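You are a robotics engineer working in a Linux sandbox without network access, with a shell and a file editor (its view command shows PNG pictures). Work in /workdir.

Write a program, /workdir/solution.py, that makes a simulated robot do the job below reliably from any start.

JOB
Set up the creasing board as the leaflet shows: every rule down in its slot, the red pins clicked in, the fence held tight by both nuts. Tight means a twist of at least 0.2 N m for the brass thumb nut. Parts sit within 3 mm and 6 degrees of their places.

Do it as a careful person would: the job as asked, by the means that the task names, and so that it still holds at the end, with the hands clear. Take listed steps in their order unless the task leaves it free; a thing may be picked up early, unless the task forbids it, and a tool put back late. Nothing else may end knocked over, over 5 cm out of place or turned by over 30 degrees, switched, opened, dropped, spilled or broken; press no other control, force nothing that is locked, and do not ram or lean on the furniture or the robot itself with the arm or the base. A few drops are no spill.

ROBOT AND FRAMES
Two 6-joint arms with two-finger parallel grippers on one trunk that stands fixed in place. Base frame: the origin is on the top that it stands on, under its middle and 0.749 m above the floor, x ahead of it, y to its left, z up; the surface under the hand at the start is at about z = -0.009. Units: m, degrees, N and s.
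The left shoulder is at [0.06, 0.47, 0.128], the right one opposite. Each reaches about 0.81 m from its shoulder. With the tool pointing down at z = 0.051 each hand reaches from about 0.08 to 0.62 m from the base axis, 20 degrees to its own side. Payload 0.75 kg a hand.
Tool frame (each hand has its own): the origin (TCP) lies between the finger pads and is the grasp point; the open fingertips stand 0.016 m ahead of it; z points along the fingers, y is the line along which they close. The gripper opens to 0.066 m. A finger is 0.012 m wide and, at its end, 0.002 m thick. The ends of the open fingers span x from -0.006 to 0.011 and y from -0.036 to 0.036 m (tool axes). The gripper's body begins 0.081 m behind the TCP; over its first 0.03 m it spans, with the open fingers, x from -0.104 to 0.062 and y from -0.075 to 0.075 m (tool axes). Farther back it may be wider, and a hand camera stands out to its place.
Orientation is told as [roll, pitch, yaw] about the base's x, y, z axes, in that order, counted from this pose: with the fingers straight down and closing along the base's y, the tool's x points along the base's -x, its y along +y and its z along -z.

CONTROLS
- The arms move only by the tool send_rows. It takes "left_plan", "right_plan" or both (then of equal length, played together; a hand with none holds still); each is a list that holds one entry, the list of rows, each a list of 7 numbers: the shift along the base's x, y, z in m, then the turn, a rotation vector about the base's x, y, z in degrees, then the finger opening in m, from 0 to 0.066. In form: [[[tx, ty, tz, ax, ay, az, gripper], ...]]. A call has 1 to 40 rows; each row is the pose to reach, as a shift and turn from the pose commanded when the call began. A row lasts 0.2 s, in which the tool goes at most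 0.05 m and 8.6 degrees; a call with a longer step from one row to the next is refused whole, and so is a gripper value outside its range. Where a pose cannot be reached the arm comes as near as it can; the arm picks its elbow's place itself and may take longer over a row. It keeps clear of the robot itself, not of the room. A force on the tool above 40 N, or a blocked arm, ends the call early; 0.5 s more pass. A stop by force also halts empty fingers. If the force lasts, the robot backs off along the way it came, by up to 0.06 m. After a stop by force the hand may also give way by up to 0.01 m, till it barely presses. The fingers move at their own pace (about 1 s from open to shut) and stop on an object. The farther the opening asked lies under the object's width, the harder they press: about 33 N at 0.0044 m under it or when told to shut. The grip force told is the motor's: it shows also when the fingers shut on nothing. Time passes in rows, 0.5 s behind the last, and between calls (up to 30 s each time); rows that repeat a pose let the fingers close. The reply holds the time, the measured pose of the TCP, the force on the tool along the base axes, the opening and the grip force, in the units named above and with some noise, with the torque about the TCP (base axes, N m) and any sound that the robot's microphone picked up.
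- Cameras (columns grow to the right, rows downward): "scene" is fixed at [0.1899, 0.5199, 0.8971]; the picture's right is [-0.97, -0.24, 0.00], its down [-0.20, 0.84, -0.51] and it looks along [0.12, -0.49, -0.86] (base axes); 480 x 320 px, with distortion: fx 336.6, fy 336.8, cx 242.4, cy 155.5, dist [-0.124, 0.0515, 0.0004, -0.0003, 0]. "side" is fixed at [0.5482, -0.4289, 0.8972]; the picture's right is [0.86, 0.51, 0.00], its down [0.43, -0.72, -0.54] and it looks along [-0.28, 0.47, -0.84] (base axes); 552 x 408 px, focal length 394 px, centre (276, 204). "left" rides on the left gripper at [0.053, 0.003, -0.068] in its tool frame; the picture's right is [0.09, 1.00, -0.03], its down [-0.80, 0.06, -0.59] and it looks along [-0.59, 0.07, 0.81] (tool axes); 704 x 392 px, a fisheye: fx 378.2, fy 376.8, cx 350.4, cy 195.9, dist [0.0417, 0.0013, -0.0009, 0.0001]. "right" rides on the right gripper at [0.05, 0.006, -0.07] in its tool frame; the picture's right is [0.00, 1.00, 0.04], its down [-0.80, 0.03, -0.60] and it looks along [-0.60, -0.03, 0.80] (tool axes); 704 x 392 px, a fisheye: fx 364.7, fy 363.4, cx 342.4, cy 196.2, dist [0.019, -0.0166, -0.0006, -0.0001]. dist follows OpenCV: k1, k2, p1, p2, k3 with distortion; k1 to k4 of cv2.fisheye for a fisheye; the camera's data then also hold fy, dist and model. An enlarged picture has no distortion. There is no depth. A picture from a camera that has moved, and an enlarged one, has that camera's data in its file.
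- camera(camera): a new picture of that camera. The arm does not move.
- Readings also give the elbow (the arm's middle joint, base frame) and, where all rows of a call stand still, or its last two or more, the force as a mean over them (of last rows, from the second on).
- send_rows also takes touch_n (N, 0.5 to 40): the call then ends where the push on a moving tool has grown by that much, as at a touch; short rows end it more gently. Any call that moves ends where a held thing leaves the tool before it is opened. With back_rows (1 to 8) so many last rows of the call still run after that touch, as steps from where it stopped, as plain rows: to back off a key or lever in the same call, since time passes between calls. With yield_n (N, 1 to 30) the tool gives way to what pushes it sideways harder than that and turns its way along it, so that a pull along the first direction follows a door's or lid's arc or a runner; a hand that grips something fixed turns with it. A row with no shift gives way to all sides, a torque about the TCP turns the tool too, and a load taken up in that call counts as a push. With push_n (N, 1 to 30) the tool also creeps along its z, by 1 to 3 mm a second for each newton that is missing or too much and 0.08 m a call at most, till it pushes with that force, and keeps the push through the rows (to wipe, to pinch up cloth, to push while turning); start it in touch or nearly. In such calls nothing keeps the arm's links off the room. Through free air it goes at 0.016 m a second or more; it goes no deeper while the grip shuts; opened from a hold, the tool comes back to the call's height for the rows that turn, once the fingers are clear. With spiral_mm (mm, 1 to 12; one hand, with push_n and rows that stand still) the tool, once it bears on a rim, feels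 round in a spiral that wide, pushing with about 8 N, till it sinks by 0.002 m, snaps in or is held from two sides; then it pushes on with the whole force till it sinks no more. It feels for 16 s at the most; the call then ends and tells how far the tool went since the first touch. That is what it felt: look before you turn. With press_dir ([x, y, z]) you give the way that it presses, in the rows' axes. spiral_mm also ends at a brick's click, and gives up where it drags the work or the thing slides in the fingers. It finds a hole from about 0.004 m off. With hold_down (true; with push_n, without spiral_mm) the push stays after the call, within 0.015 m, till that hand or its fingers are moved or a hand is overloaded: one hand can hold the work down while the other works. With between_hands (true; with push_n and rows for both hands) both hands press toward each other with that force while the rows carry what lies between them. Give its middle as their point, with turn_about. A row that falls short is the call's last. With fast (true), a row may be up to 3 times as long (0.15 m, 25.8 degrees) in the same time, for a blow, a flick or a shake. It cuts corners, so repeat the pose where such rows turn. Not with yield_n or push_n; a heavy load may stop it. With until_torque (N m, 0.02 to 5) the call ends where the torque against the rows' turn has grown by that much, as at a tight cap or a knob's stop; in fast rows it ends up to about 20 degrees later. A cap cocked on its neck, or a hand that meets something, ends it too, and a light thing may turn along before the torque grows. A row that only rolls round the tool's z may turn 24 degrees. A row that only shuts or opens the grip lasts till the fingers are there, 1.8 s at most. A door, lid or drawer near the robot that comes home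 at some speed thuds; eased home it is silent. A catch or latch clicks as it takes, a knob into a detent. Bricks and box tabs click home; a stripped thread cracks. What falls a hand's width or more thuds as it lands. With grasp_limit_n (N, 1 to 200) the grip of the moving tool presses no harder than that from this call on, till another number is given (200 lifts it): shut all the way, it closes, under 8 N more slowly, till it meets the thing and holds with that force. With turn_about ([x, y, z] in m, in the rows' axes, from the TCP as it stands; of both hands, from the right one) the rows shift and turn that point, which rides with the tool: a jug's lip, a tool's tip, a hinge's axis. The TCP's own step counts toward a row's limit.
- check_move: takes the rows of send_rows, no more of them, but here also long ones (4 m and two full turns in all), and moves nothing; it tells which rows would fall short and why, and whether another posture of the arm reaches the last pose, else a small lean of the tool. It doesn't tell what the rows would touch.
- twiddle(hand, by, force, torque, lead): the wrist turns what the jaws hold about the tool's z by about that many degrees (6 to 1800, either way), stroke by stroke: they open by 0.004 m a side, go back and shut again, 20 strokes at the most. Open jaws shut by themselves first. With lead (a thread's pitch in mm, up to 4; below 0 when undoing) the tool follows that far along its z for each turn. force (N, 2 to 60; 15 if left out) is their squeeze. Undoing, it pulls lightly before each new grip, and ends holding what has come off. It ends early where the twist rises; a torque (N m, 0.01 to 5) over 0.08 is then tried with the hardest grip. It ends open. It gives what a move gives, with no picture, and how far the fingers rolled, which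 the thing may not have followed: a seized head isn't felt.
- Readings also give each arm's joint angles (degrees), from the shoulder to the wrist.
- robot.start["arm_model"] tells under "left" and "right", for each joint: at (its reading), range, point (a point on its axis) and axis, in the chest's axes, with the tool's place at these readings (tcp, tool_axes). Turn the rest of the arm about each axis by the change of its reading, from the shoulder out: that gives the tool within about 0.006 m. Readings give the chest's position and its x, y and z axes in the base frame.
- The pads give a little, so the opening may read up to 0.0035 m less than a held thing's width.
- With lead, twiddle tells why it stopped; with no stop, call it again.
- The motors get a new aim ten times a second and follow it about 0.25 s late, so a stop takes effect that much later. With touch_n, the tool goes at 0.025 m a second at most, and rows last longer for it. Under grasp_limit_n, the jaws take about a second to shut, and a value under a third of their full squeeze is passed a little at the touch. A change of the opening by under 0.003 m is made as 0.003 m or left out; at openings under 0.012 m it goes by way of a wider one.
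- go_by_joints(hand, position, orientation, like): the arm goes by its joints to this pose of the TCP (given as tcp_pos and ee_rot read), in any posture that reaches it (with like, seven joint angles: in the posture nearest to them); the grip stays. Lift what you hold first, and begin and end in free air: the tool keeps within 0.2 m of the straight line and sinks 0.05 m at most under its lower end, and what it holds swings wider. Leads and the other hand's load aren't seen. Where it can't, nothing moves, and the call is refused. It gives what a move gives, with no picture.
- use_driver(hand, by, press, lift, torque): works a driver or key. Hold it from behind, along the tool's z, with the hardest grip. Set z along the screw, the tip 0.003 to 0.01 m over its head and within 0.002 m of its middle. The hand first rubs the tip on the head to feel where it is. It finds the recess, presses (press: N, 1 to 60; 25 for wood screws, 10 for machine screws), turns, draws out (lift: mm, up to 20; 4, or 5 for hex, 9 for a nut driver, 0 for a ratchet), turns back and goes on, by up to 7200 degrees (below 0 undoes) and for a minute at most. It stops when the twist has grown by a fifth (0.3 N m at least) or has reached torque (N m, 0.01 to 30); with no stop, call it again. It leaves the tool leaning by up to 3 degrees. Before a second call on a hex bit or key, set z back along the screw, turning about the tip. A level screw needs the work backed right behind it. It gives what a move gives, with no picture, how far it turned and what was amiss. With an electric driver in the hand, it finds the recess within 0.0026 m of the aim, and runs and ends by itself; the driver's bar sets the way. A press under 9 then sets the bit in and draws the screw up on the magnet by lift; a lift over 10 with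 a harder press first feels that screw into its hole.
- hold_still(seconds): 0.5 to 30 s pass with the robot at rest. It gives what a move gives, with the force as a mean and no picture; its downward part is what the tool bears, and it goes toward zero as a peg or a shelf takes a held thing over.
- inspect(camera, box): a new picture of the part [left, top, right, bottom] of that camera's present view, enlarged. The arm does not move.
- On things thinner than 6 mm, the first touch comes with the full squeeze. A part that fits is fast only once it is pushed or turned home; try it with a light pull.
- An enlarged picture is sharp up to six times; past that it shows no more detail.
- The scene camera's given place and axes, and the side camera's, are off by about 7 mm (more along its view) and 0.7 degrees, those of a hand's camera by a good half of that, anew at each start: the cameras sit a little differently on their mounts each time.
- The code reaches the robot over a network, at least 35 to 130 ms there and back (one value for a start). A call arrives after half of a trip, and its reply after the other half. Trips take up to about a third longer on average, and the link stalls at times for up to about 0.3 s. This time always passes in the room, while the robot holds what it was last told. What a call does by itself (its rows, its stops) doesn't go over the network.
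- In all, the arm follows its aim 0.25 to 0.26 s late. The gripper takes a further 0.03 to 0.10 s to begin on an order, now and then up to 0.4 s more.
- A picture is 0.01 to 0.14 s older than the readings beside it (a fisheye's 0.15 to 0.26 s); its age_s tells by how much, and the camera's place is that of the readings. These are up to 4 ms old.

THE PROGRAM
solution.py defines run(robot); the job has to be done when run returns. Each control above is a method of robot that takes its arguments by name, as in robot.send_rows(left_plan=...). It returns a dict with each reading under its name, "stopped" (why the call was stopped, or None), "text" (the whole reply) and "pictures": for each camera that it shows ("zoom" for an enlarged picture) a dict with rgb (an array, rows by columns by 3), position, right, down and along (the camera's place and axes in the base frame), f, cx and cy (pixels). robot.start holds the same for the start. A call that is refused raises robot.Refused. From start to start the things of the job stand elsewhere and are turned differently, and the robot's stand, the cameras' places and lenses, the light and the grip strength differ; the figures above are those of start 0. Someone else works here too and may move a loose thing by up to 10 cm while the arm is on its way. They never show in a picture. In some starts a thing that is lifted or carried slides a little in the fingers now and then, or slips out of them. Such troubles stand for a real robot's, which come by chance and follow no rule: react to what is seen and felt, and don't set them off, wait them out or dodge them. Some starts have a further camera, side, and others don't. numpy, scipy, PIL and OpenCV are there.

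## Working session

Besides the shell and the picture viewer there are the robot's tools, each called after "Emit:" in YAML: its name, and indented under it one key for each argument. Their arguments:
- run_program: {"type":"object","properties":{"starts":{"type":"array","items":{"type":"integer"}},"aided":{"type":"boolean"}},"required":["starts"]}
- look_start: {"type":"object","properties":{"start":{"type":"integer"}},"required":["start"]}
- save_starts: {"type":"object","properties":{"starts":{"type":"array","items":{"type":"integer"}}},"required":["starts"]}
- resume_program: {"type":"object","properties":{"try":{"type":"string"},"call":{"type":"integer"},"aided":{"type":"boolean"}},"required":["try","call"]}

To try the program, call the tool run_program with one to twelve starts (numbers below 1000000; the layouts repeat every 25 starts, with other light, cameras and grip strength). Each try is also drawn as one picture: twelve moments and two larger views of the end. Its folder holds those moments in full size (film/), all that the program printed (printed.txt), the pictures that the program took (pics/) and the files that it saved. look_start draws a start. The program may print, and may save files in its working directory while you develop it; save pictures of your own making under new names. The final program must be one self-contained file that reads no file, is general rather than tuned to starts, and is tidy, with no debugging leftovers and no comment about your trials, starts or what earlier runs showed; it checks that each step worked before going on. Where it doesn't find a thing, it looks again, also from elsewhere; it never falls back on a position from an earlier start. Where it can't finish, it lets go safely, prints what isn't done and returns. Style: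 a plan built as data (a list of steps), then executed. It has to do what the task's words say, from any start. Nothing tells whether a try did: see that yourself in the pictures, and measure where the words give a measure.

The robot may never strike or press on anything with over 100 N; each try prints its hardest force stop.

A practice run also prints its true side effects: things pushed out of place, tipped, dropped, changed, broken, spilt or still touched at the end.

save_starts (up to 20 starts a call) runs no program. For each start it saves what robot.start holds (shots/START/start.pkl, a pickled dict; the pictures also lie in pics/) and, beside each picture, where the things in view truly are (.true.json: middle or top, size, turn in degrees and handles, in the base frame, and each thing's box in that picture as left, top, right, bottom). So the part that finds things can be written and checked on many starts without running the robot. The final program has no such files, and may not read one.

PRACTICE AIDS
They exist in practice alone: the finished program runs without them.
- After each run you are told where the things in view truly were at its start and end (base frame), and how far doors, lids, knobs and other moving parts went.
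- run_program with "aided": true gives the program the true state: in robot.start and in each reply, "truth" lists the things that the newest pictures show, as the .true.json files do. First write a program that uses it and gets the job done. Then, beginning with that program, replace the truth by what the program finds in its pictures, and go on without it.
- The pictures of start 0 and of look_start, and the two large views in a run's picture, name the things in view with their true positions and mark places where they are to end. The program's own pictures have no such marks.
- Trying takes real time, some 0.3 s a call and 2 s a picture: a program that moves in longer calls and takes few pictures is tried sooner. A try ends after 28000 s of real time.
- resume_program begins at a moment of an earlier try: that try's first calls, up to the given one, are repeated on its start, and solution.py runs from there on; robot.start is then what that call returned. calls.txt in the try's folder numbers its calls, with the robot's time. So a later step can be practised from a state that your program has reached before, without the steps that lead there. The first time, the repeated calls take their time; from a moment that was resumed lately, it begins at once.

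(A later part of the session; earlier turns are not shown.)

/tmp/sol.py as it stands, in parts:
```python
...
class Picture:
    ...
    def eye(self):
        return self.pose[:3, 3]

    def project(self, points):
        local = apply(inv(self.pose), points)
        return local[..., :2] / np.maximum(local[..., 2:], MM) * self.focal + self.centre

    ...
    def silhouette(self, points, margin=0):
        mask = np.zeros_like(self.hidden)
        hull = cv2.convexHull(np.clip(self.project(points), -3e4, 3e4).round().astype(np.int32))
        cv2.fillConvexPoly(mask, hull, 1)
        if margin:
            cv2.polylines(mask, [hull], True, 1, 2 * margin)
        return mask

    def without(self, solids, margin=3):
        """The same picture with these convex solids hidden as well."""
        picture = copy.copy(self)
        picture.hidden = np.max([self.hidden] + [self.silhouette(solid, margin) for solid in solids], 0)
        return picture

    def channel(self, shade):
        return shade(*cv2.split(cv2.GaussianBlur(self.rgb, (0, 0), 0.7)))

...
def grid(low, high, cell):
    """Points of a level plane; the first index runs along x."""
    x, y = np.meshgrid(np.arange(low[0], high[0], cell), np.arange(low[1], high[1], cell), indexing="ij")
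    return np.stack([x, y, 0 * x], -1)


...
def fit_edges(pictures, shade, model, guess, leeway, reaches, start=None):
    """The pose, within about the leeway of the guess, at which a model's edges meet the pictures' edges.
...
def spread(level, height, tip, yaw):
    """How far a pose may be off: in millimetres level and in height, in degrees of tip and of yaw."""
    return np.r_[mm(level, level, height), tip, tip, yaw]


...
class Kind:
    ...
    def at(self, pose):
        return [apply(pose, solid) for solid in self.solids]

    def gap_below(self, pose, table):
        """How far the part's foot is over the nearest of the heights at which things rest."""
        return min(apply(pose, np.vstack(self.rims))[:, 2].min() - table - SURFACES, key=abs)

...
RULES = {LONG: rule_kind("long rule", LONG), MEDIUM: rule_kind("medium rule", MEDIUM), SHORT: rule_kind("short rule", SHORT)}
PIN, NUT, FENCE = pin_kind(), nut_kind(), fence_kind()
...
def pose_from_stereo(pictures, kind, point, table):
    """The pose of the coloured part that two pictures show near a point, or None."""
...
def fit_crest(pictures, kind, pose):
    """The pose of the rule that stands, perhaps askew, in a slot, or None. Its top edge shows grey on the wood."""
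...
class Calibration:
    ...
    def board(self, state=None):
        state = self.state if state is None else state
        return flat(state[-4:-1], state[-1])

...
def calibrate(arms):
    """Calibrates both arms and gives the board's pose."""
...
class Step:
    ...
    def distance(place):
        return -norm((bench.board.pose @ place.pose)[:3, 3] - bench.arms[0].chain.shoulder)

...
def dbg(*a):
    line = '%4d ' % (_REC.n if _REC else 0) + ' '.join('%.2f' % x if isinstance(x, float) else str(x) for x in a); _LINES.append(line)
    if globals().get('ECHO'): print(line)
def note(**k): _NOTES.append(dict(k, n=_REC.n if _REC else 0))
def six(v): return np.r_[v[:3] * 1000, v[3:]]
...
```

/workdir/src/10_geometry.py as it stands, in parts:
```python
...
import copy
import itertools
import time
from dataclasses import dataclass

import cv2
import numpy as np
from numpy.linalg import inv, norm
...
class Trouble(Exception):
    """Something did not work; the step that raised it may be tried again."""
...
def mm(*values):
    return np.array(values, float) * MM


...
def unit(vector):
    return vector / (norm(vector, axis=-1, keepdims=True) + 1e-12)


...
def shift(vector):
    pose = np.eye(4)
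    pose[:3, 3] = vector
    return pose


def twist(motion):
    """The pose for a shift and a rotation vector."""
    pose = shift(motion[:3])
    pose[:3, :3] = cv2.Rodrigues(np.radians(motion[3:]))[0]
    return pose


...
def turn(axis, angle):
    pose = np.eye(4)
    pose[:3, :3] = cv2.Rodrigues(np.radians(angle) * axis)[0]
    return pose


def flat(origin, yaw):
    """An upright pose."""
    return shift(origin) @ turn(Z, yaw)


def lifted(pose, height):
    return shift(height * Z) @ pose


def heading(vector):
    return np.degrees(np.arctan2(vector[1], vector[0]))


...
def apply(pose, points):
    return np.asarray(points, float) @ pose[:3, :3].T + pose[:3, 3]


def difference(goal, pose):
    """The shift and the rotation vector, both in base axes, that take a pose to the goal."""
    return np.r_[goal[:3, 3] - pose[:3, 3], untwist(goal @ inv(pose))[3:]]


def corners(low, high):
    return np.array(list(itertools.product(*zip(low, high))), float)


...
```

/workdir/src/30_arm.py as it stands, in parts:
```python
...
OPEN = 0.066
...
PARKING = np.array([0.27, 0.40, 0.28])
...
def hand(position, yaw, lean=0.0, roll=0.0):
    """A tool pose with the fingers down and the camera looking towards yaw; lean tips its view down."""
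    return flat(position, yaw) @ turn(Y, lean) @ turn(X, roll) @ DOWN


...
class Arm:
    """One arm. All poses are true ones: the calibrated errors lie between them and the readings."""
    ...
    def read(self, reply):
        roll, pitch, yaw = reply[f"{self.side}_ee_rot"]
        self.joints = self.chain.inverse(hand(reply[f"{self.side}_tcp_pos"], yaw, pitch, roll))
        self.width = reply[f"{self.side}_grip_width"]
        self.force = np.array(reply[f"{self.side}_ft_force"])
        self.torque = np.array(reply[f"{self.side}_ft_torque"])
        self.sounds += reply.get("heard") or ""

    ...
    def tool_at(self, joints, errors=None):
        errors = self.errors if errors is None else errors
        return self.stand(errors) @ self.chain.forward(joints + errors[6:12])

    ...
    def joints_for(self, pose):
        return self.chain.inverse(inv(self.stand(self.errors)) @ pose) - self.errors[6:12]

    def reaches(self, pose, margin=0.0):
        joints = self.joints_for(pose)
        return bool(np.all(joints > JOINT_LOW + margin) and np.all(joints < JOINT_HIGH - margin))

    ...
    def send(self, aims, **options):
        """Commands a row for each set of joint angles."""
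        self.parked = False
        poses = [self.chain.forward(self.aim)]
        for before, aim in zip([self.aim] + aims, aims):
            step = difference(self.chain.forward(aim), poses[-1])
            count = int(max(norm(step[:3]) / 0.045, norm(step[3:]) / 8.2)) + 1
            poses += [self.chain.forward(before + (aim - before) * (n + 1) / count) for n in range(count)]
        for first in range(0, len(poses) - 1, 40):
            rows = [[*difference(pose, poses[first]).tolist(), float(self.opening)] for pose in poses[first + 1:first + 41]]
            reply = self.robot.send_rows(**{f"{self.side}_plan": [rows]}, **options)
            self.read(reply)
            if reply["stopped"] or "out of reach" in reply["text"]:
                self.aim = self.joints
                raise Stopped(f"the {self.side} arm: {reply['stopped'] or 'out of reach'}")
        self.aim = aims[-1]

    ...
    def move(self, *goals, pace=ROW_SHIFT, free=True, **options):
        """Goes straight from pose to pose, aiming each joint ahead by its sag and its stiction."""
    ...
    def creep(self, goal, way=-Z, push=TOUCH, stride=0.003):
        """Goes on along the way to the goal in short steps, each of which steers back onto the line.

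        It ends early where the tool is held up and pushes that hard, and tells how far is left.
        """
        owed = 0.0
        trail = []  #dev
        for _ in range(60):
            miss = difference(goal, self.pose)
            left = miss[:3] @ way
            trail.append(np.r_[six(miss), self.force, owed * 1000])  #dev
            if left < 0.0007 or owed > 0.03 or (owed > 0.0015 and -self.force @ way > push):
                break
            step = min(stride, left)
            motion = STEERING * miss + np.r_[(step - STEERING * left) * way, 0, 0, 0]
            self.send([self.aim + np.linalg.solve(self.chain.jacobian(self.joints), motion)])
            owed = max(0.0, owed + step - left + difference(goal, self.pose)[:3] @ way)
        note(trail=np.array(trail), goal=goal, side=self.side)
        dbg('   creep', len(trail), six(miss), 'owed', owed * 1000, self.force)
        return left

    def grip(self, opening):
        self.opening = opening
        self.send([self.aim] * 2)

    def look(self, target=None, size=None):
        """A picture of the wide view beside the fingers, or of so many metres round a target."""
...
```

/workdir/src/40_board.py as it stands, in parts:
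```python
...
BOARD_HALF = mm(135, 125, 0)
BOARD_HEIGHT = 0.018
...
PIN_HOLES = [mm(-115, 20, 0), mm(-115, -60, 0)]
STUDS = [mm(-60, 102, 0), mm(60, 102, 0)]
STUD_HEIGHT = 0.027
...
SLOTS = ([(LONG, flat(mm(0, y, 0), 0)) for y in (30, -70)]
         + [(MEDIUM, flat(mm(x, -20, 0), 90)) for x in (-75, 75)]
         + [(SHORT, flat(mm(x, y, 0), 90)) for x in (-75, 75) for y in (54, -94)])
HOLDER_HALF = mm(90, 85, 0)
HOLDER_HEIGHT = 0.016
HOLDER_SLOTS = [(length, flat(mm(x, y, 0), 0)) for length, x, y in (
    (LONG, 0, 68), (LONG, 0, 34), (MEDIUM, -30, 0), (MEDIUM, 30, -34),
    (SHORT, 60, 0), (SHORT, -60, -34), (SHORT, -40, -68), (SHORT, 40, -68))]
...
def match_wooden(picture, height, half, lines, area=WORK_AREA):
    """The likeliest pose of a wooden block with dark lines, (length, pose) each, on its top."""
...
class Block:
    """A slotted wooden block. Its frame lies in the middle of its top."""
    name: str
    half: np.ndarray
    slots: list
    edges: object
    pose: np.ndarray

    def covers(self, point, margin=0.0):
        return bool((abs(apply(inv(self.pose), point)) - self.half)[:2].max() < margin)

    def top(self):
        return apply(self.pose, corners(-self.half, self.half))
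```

View /workdir/v/a.png

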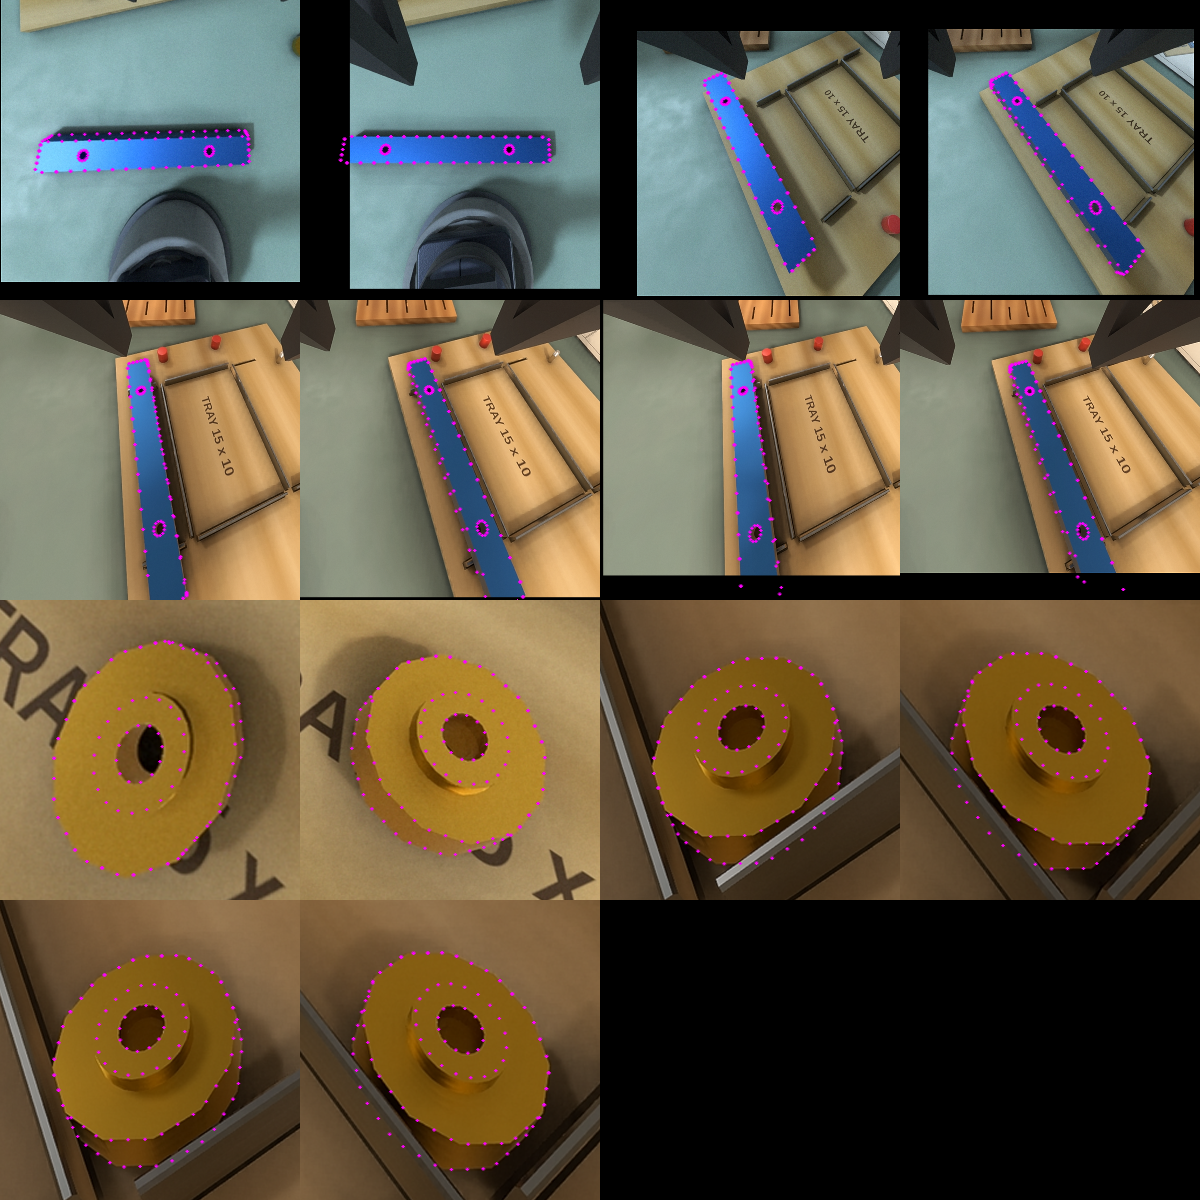

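```bash
cd /workdir; python3 - <<'E'
def edit(p):
    global s,path
    path=p; s=open(p).read()
def rep(a,b):
    global s
    assert s.count(a)==1,(s.count(a),a)
    s=s.replace(a,b); open(path,'w').write(s)
edit('src/30_arm.py')
rep("if left < 0.0007 or owed > 0.03 or (owed","if left < 0.0007 or (owed")
rep("owed = max(0.0, owed + step","owed = max(0.0, 0.6 * owed + step")
rep('''    def grip(self, opening):''','''    def lower(self, goal, clear):
        """Creeps down to the goal, briskly while it is clear above it by so much, and tells how far is left."""
        left = self.creep(lifted(goal, clear), push=15, stride=0.006)
        return clear + left if left > 0.003 else self.creep(goal)

    def relax(self):
        self.move(self.pose, free=False)

    def grip(self, opening):''')
rep("for first in range(0, len(poses) - 1, 40):","for begin in range(0, len(poses) - 1, 40):")
rep("poses[first]).tolist(), float(self.opening)] for pose in poses[first + 1:first + 41]]","poses[begin]).tolist(), float(self.opening)] for pose in poses[begin + 1:begin + 41]]")
E
cat > src/60_bench.py <<'E'
# --------------------------------------------------------------------------------------- the bench

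CRUISE = 0.10
CLUTTER = 0.05
ARM_BASE = 0.168
LEAFLET_SLOPE = 1.9
LEAFLET_ZONE = grid((0.39, -0.6), (0.80, 0.7), 0.005)
SURVEY = [(0.27, 0.17, 0), (0.38, 0.20, 0), (0.24, 0.20, -165), (0.30, 0.36, 0),
          (0.30, 0.04, -80), (0.50, 0.33, 0), (0.12, 0.16, -90), (0.30, 0.40, 130)]
FINGER_POINTS = corners(mm(-10, -30, -20), mm(10, 30, 10))
BODY_POINTS = np.vstack([corners(mm(x, -y, -150), mm(x, y, z)) for x, y, z in (
    (75, 22, -58), (55, 45, -70), (25, 75, -81), (-25, 75, -81), (-65, 45, -81), (-104, 25, -81), (-130, 25, -110))])


@dataclass(eq=False)
class Place:
    """Where a part sits in the board's frame.

    On its way down the part first meets the board at entry above that, and it stops at catch above
    that until it is clicked in or screwed down.
    """
    kind: Kind
    pose: np.ndarray
    entry: float = 0.0
    catch: float = 0.0


RULE_PLACES = [Place(RULES[length], slot, 0.012) for length, slot in SLOTS]
PIN_PLACES = [Place(PIN, shift(hole + 0.010 * Z), 0.010, 0.004) for hole in PIN_HOLES]
FENCE_PLACE = Place(FENCE, shift(np.mean(STUDS, 0) + 0.009 * Z), STUD_HEIGHT)
NUT_PLACES = [Place(NUT, shift(stud + 0.025 * Z), STUD_HEIGHT - 0.018, 0.006) for stud in STUDS]


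class Bench:
    """What is known of the bench, with the means to move about over it and to look at it."""

    def __init__(self, robot):
        self.arms = [Arm(robot, side) for side in ("left", "right")]
        self.board = Block("board", BOARD_HALF, SLOTS, board_edges)
        self.holder = Block("rule holder", HOLDER_HALF, HOLDER_SLOTS, holder_edges)
        self.holder_home = None
        self.table = 0.0
        self.leaflet_foot = np.ones(LEAFLET_ZONE.shape[1])
        self.filled = []
        self.stock = []
        self.lead = None
        self.setbacks = 0
        self.tried = Counter()

    def survey(self):
        for arm in self.arms[::-1]:
            arm.park()
        self.board.pose = calibrate(self.arms)
        self.table = self.board.pose[2, 3] - BOARD_HEIGHT
        pictures = []
        for arm, y in zip(self.arms[::-1], (-0.12, 0.26)):
            self.travel(arm, hand([0.30, y, 0.26], 0, -18))
            pictures.append(arm.look())
        self.map_leaflet(pictures)

    def map_leaflet(self, pictures):
        """Finds, for each y, the x at which the foot of a standing leaflet begins."""
        paper, bare = np.zeros((2, *LEAFLET_ZONE.shape[:2]), bool)
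        for picture in pictures:
            hues = picture.channel(chroma)
            ground, seen = picture.read(hues, picture.project(grid((0.2, -0.5), (0.5, 0.6), 0.005) + self.table * Z))
            ground = ground[seen]
            ground = np.median(ground[ground[:, 0] > np.percentile(ground[:, 0], 60)], 0)
            found, seen = picture.read(hues, picture.project(LEAFLET_ZONE + self.table * Z))
            loss = ground[0] - found[..., 0]
            bare |= seen & (loss < 2.5)
            paper |= seen & (loss > 2.5) & (found[..., 1] < ground[1] + 20)
        paper = ndimage.binary_opening(paper & ~bare, np.ones((2, 5)))
        ahead = ndimage.uniform_filter(paper * 1.0, (21, 3), origin=(-10, 0))
        self.leaflet_foot = ndimage.minimum_filter(np.where(paper & (ahead > 0.5), LEAFLET_ZONE[..., 0], 1.0).min(0), 9)
        note(foot=self.leaflet_foot, stiction=[a.stiction for a in self.arms])

    def other(self, arm):
        return self.arms[arm is self.arms[0]]

    def beyond_leaflet(self, points):
        return points[..., 0] - np.interp(points[..., 1], LEAFLET_ZONE[0, :, 1], self.leaflet_foot)

    def room(self, arm, pose):
        """How far the hand at this pose keeps from the leaflet, the robot itself and what lies about."""
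        load = arm.load.kind.at(arm.load.pose) if arm.load else []
        points = apply(pose, np.vstack([BODY_POINTS, FINGER_POINTS, *load]))
        heights = points[:, 2] - self.table
        trunk = norm(points[:, :2], axis=1) - np.where(heights < 0.115, 0.062, 0.04)
        leaflet = (heights - LEAFLET_SLOPE * self.beyond_leaflet(points)) / np.hypot(1, LEAFLET_SLOPE)
        base = norm((apply(pose, [-0.045 * Z, -0.09 * Z]) - arm.chain.shoulder)[:, :2], axis=1) - ARM_BASE
        return min(trunk.min(), leaflet.min(), heights[:len(BODY_POINTS)].min() - CLUTTER + 0.02,
                   base.min() + 1.2 * max(0, pose[2, 3] - 0.06))

    def travel(self, arm, goal, alone=True):
        """Takes the hand to the goal over everything on the bench and round the leaflet and the trunk."""
        if alone:
            self.park(self.other(arm))
        start, end = arm.joints, arm.joints_for(goal)
        here, there = arm.pose[:3, 3], goal[:3, 3]
        legs = int(max(norm((there - here)[:2]) / 0.1, abs(end - start).max() / 25) + 0.85)
        refuge = np.array([0.24, 0.18 * arm.mirror, max(here[2], there[2], 0.2)])
        way = []
        for share in np.linspace(0, 1, legs + 1) if legs else ():
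            pose = arm.tool_at(start + share * (end - start))
            pose[:3, 3] = np.maximum(here + share * (there - here), [-1, -1, self.table + CRUISE])
            for _ in range(30):
                if arm.reaches(pose, -4) and self.room(arm, pose) > 0.02:
                    way.append(pose)
                    break
                pose[:3, 3] += 0.006 * unit(refuge - pose[:3, 3])
        arm.move(*way, goal)

    def park(self, arm):
        if not arm.parked:
            self.travel(arm, hand(PARKING * [1, arm.mirror, 1], -20 * arm.mirror, 5), alone=False)
            arm.park()

    def vantage(self, arm, target, distance, sidestep=0 * X):
        """A pose from which, and from a sidestep to either side of which, the camera sees the target.

        After a setback it looks from another side.
        """
        bearing, liked = heading(target - arm.chain.shoulder), (0, 90, -90)[self.setbacks % 3]
        options = [(abs(lean) + abs(yaw - liked) / 6, hand(target, bearing + yaw, lean) @ shift([-0.025, 0, -distance]))
                   for yaw in range(-150, 151, 30) for lean in (0, -8, 8, -16, 16, -24, 24, -32, 32, -40)]
        for _, pose in sorted(options, key=first):
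            ends = [shift(side * sidestep) @ pose for side in (-1, 1)]
            if all(arm.reaches(end, 2) and self.room(arm, end) > 0.025 for end in ends):
                return pose
        raise Trouble(f"the {arm.side} camera cannot get a view")

    def nearest_arm(self, point):
        """The arm to look at a point with; one that is already out is preferred."""
        return min(self.arms, key=lambda arm: max(norm(point - arm.chain.shoulder), 0.62) + 0.01 * arm.parked)

    def look_from(self, arm, pose, target=None, size=None):
        if not arm.load and arm.opening < OPEN:
            arm.grip(OPEN)
        self.travel(arm, pose)
        return arm.look(target, size)

    def stereo(self, pose, radius):
        """Two pictures of what lies within the radius of a pose, from either side of its x axis."""
        point, sidestep = pose[:3, 3], 0.045 * turn(Z, heading(pose[:3, 0]))[:3, 1]
        arm = self.nearest_arm(point)
        middle = self.vantage(arm, point, 0.09 + radius, sidestep)
        return [self.look_from(arm, shift(side * sidestep) @ middle, point, 0.04 + 1.4 * radius) for side in (-1, 1)]

    def wide_views(self, arm):
        """Pictures of the whole bench, one at a time, beginning with this arm's side."""
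        for arm in (arm, self.other(arm)):
            for x, y, yaw in SURVEY:
                pose = hand([x, y * arm.mirror, 0.26], yaw * arm.mirror, 5)
                if arm.reaches(pose) and self.room(arm, pose) > 0.025:
                    yield self.look_from(arm, pose)

    def fit_block(self, block, picture, guess, leeway, reaches):
        if block is self.board:
            solids = [solid for place in self.filled for solid in place.kind.at(guess @ place.pose)]
        else:
            solids = [self.board.top()]
        return fit_edges([picture.without(solids)], woodiness, block.edges, guess, leeway, reaches)

    def track(self, block, picture):
        """Brings a block's pose up to date from a picture; false if it is no longer about there."""
        fit = self.fit_block(block, picture, block.pose, spread(3, 0.3, 0.05, 1), (12, 7, 4, 2.5))
        dbg('track', block.name, fit.matched, fit.support, six(difference(fit.pose, block.pose)))
        if fit.support < 0.7 or fit.matched < 15:
            return False
        block.pose = flat(fit.pose[:3, 3], heading(fit.pose[:3, 0]))
        note(**{block.name.split()[-1]: block.pose})
        return True

    def rediscover(self, block, picture):
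        height = self.table + (BOARD_HEIGHT if block is self.board else HOLDER_HEIGHT)
        guess = match_wooden(picture.without([] if block is self.board else [self.board.top()]), height, block.half, block.slots)
        if block.pose is not None and guess[:3, 0] @ block.pose[:3, 0] < 0:
            guess = guess @ turn(Z, 180)
        fit = self.fit_block(block, picture, guess, spread(10, 0.3, 0.05, 4), (18, 12, 8, 5, 3, 2.5))
        dbg('rediscover', block.name, fit.matched, fit.support, fit.pose[:3, 3] * 1000, heading(fit.pose[:3, 0]))
        if fit.support < 0.65 or fit.matched < 35:
            return False
        block.pose = flat(fit.pose[:3, 3], heading(fit.pose[:3, 0]))
        return True

    def locate(self, block, arm=None):
        """Looks where the block is now: first where it was, then all over the bench."""
        wide_views, radius = self.wide_views(arm or self.arms[0]), norm(block.half)
        for _ in range(4):
            if block.pose is not None:
                middle = block.pose[:3, 3]
                viewer = arm or self.nearest_arm(middle)
                picture = self.look_from(viewer, self.vantage(viewer, middle, 1.1 * radius), middle, radius + 0.04)
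                if self.track(block, picture):
                    return
                if self.rediscover(block, picture):
                    continue
            if not any(self.rediscover(block, picture) for picture in wide_views):
                break
        raise Trouble(f"the {block.name} is not to be found")

    def height_over(self, place, pose):
        """How far a part at this pose stands over its seat; infinite if it is not at the place at all."""
        seat, points = self.board.pose @ place.pose, np.vstack(place.kind.solids)
        local = max((inv(seat) @ pose @ symmetry for symmetry in place.kind.symmetries), key=np.trace)
        gaps = apply(local, points) - points
        return gaps[:, 2].max() if norm(gaps[:, :2], axis=1).max() < 0.006 else np.inf

    def remember(self, pose):
        """Keeps where the part in work was last, counted from the board, which may get shifted."""
        self.lead = inv(self.board.pose) @ pose


# ----------------------------------------------------------------------------------- finding parts

def at_rest(bench, kind, pose):
    """Takes the small errors out of the pose of a part that lies or stands on a level surface."""
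    axes = np.vstack([np.eye(3), -np.eye(3)] + [symmetry[:3, 1] for symmetry in kind.symmetries])
    up = max(axes @ pose[:3, :3].T, key=lambda axis: axis[2])
    level = twist(np.r_[0, 0, 0, np.degrees(np.cross(up, Z))]) @ pose
    level[:3, 3] = pose[:3, 3]
    if abs(np.vstack(kind.at(level)) - np.vstack(kind.at(pose))).max() > 0.002:
        return pose
    gap = kind.gap_below(level, bench.table)
    return lifted(level, -gap) if -0.003 < gap < 0.002 else level


def is_installed(bench, kind, eye, ray):
    """Whether a line of sight meets a part of this kind that is in its place already."""
    return any(norm(np.cross((bench.board.pose @ place.pose)[:3, 3] - eye, ray)) < 0.012
               for place in bench.filled if place.kind is kind)


def leads(bench, picture, kind):
    """The rough poses at which a wide picture shows something of the part's colour and size."""
    def on_bench(pixel):
        ray = picture.ray(pixel)
        return picture.eye + ray * (bench.table + 0.012 - picture.eye[2]) / min(ray[2], -0.01)

    mask = np.uint8((picture.channel(kind.shade) > 1.2 * kind.least_shade) & (picture.hidden == 0))
    outlines, _ = cv2.findContours(cv2.morphologyEx(mask, cv2.MORPH_OPEN, np.ones((3, 3))), cv2.RETR_EXTERNAL, cv2.CHAIN_APPROX_NONE)
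    found = []
    for outline in outlines:
        along, middle = cv2.fitLine(outline, cv2.DIST_L2, 0, 0.01, 0.01).reshape(2, 2)
        ray, point = picture.ray(middle), on_bench(middle)
        if ray[2] > -0.5 or bench.beyond_leaflet(point) > 0.03 or is_installed(bench, kind, picture.eye, ray):
            continue
        pose = flat(point, heading(on_bench(middle + along) - point))
        expected = np.count_nonzero(picture.silhouette(np.vstack(kind.at(pose))))
        misfit = abs(np.log((cv2.contourArea(outline) + len(outline) / 2) / (expected + 1)))
        if misfit < 0.9:
            found.append((misfit, pose))
    dbg('leads', kind.name, [(round(float(m), 2), p[:3, 3] * 1000) for m, p in found])
    return [pose for _, pose in sorted(found, key=first)]


def identify(bench, kind, lead):
    """Looks closely at a lead, and gives the pose of the loose part there with the pictures, or None."""
    point = lead[:3, 3]
    if kind.period < 180:
        lead = flat(point, heading(point - bench.nearest_arm(point).chain.shoulder))
    pictures = bench.stereo(lead, kind.radius)
    for place in RULE_PLACES:
        seat = bench.board.pose @ place.pose
        if place.kind is kind and place not in bench.filled and norm(seat[:3, 3] - point) < 0.03:
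            pose = fit_crest(pictures, kind, seat)
            if pose is not None:
                return pose, []
    pose = pose_from_stereo(pictures, kind, point, bench.table)
    if pose is None or is_installed(bench, kind, pose[:3, 3], Z):
        return None
    bench.remember(pose)
    return at_rest(bench, kind, pose), pictures


def take_stock(bench):
    """Looks which rules stand in the holder. Its outline does not tell which way round it is; they do."""
    def rules(holder):
        sightings = [(RULES[length], fit_crest(pictures, RULES[length], holder @ lifted(slot, 0.003))) for length, slot in HOLDER_SLOTS]
        return [(kind, pose) for kind, pose in sightings if pose is not None]

    holder = bench.holder
    bench.locate(holder)
    pictures = bench.stereo(holder.pose, 0.08)
    if bench.holder_home is None:
        bench.holder_home = holder.pose = max(holder.pose, holder.pose @ turn(Z, 180), key=lambda pose: len(rules(pose)))
    bench.stock = sorted(rules(holder.pose), key=lambda rule: base_distance(bench, rule[1]))


def base_distance(bench, pose):
    return min(norm((pose[:3, 3] - arm.chain.shoulder)[:2]) for arm in bench.arms)


def sightings(bench, kind):
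    """Looks for a loose part where it was last, in the holder and all over the bench; None for each miss."""
    arm = bench.arms[1]
    if bench.lead is not None:
        bench.locate(bench.board)
        lead, bench.lead = bench.board.pose @ bench.lead, None
        yield identify(bench, kind, lead)
        arm = bench.nearest_arm(lead[:3, 3])
    stock = []
    if kind in RULES.values():
        take_stock(bench)
        stock = [(pose, []) for other, pose in bench.stock if other is kind]
        seats = [bench.board.pose @ place.pose for place in RULE_PLACES if place.kind is kind and place not in bench.filled]
        if len(stock) >= len(seats):
            yield stock[0]
        yield from (identify(bench, kind, seat) for seat in seats)
    refuted = []
    for picture in bench.wide_views(arm):
        for lead in leads(bench, picture, kind):
            if all(norm(lead[:3, 3] - point) > 0.015 for point in refuted):
                yield identify(bench, kind, lead)
                refuted.append(lead[:3, 3])
    yield from stock


def find(bench, kind):
    """The pose of a part of this kind that is not yet done with, and pictures of its surroundings."""
    for sighting in filter(None, sightings(bench, kind)):
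        return sighting
    raise Trouble(f"no loose {kind.name} is to be seen")
E
python3 - <<'E'
p='/workdir/src/40_board.py'; s=open(p).read()
s=s.replace("    edges: object\n    pose: np.ndarray\n","    edges: object\n    pose: np.ndarray = None\n")
s=s.replace('''    def covers(self, point, margin=0.0):
        return bool((abs(apply(inv(self.pose), point)) - self.half)[:2].max() < margin)
''','''    def distance(self, points):
        """About how far the nearest of the points lies outside the block's outline."""
        return (abs(apply(inv(self.pose), points)) - self.half)[:, :2].max(1).min()
''')
open(p,'w').write(s)
p='/workdir/src/10_geometry.py'; s=open(p).read()
s=s.replace("import itertools\nimport time\nfrom dataclasses import dataclass\n","import itertools\nimport time\nfrom collections import Counter\nfrom dataclasses import dataclass\nfrom functools import cache\n")
open(p,'w').write(s)
E
```

```text
(no output)
```

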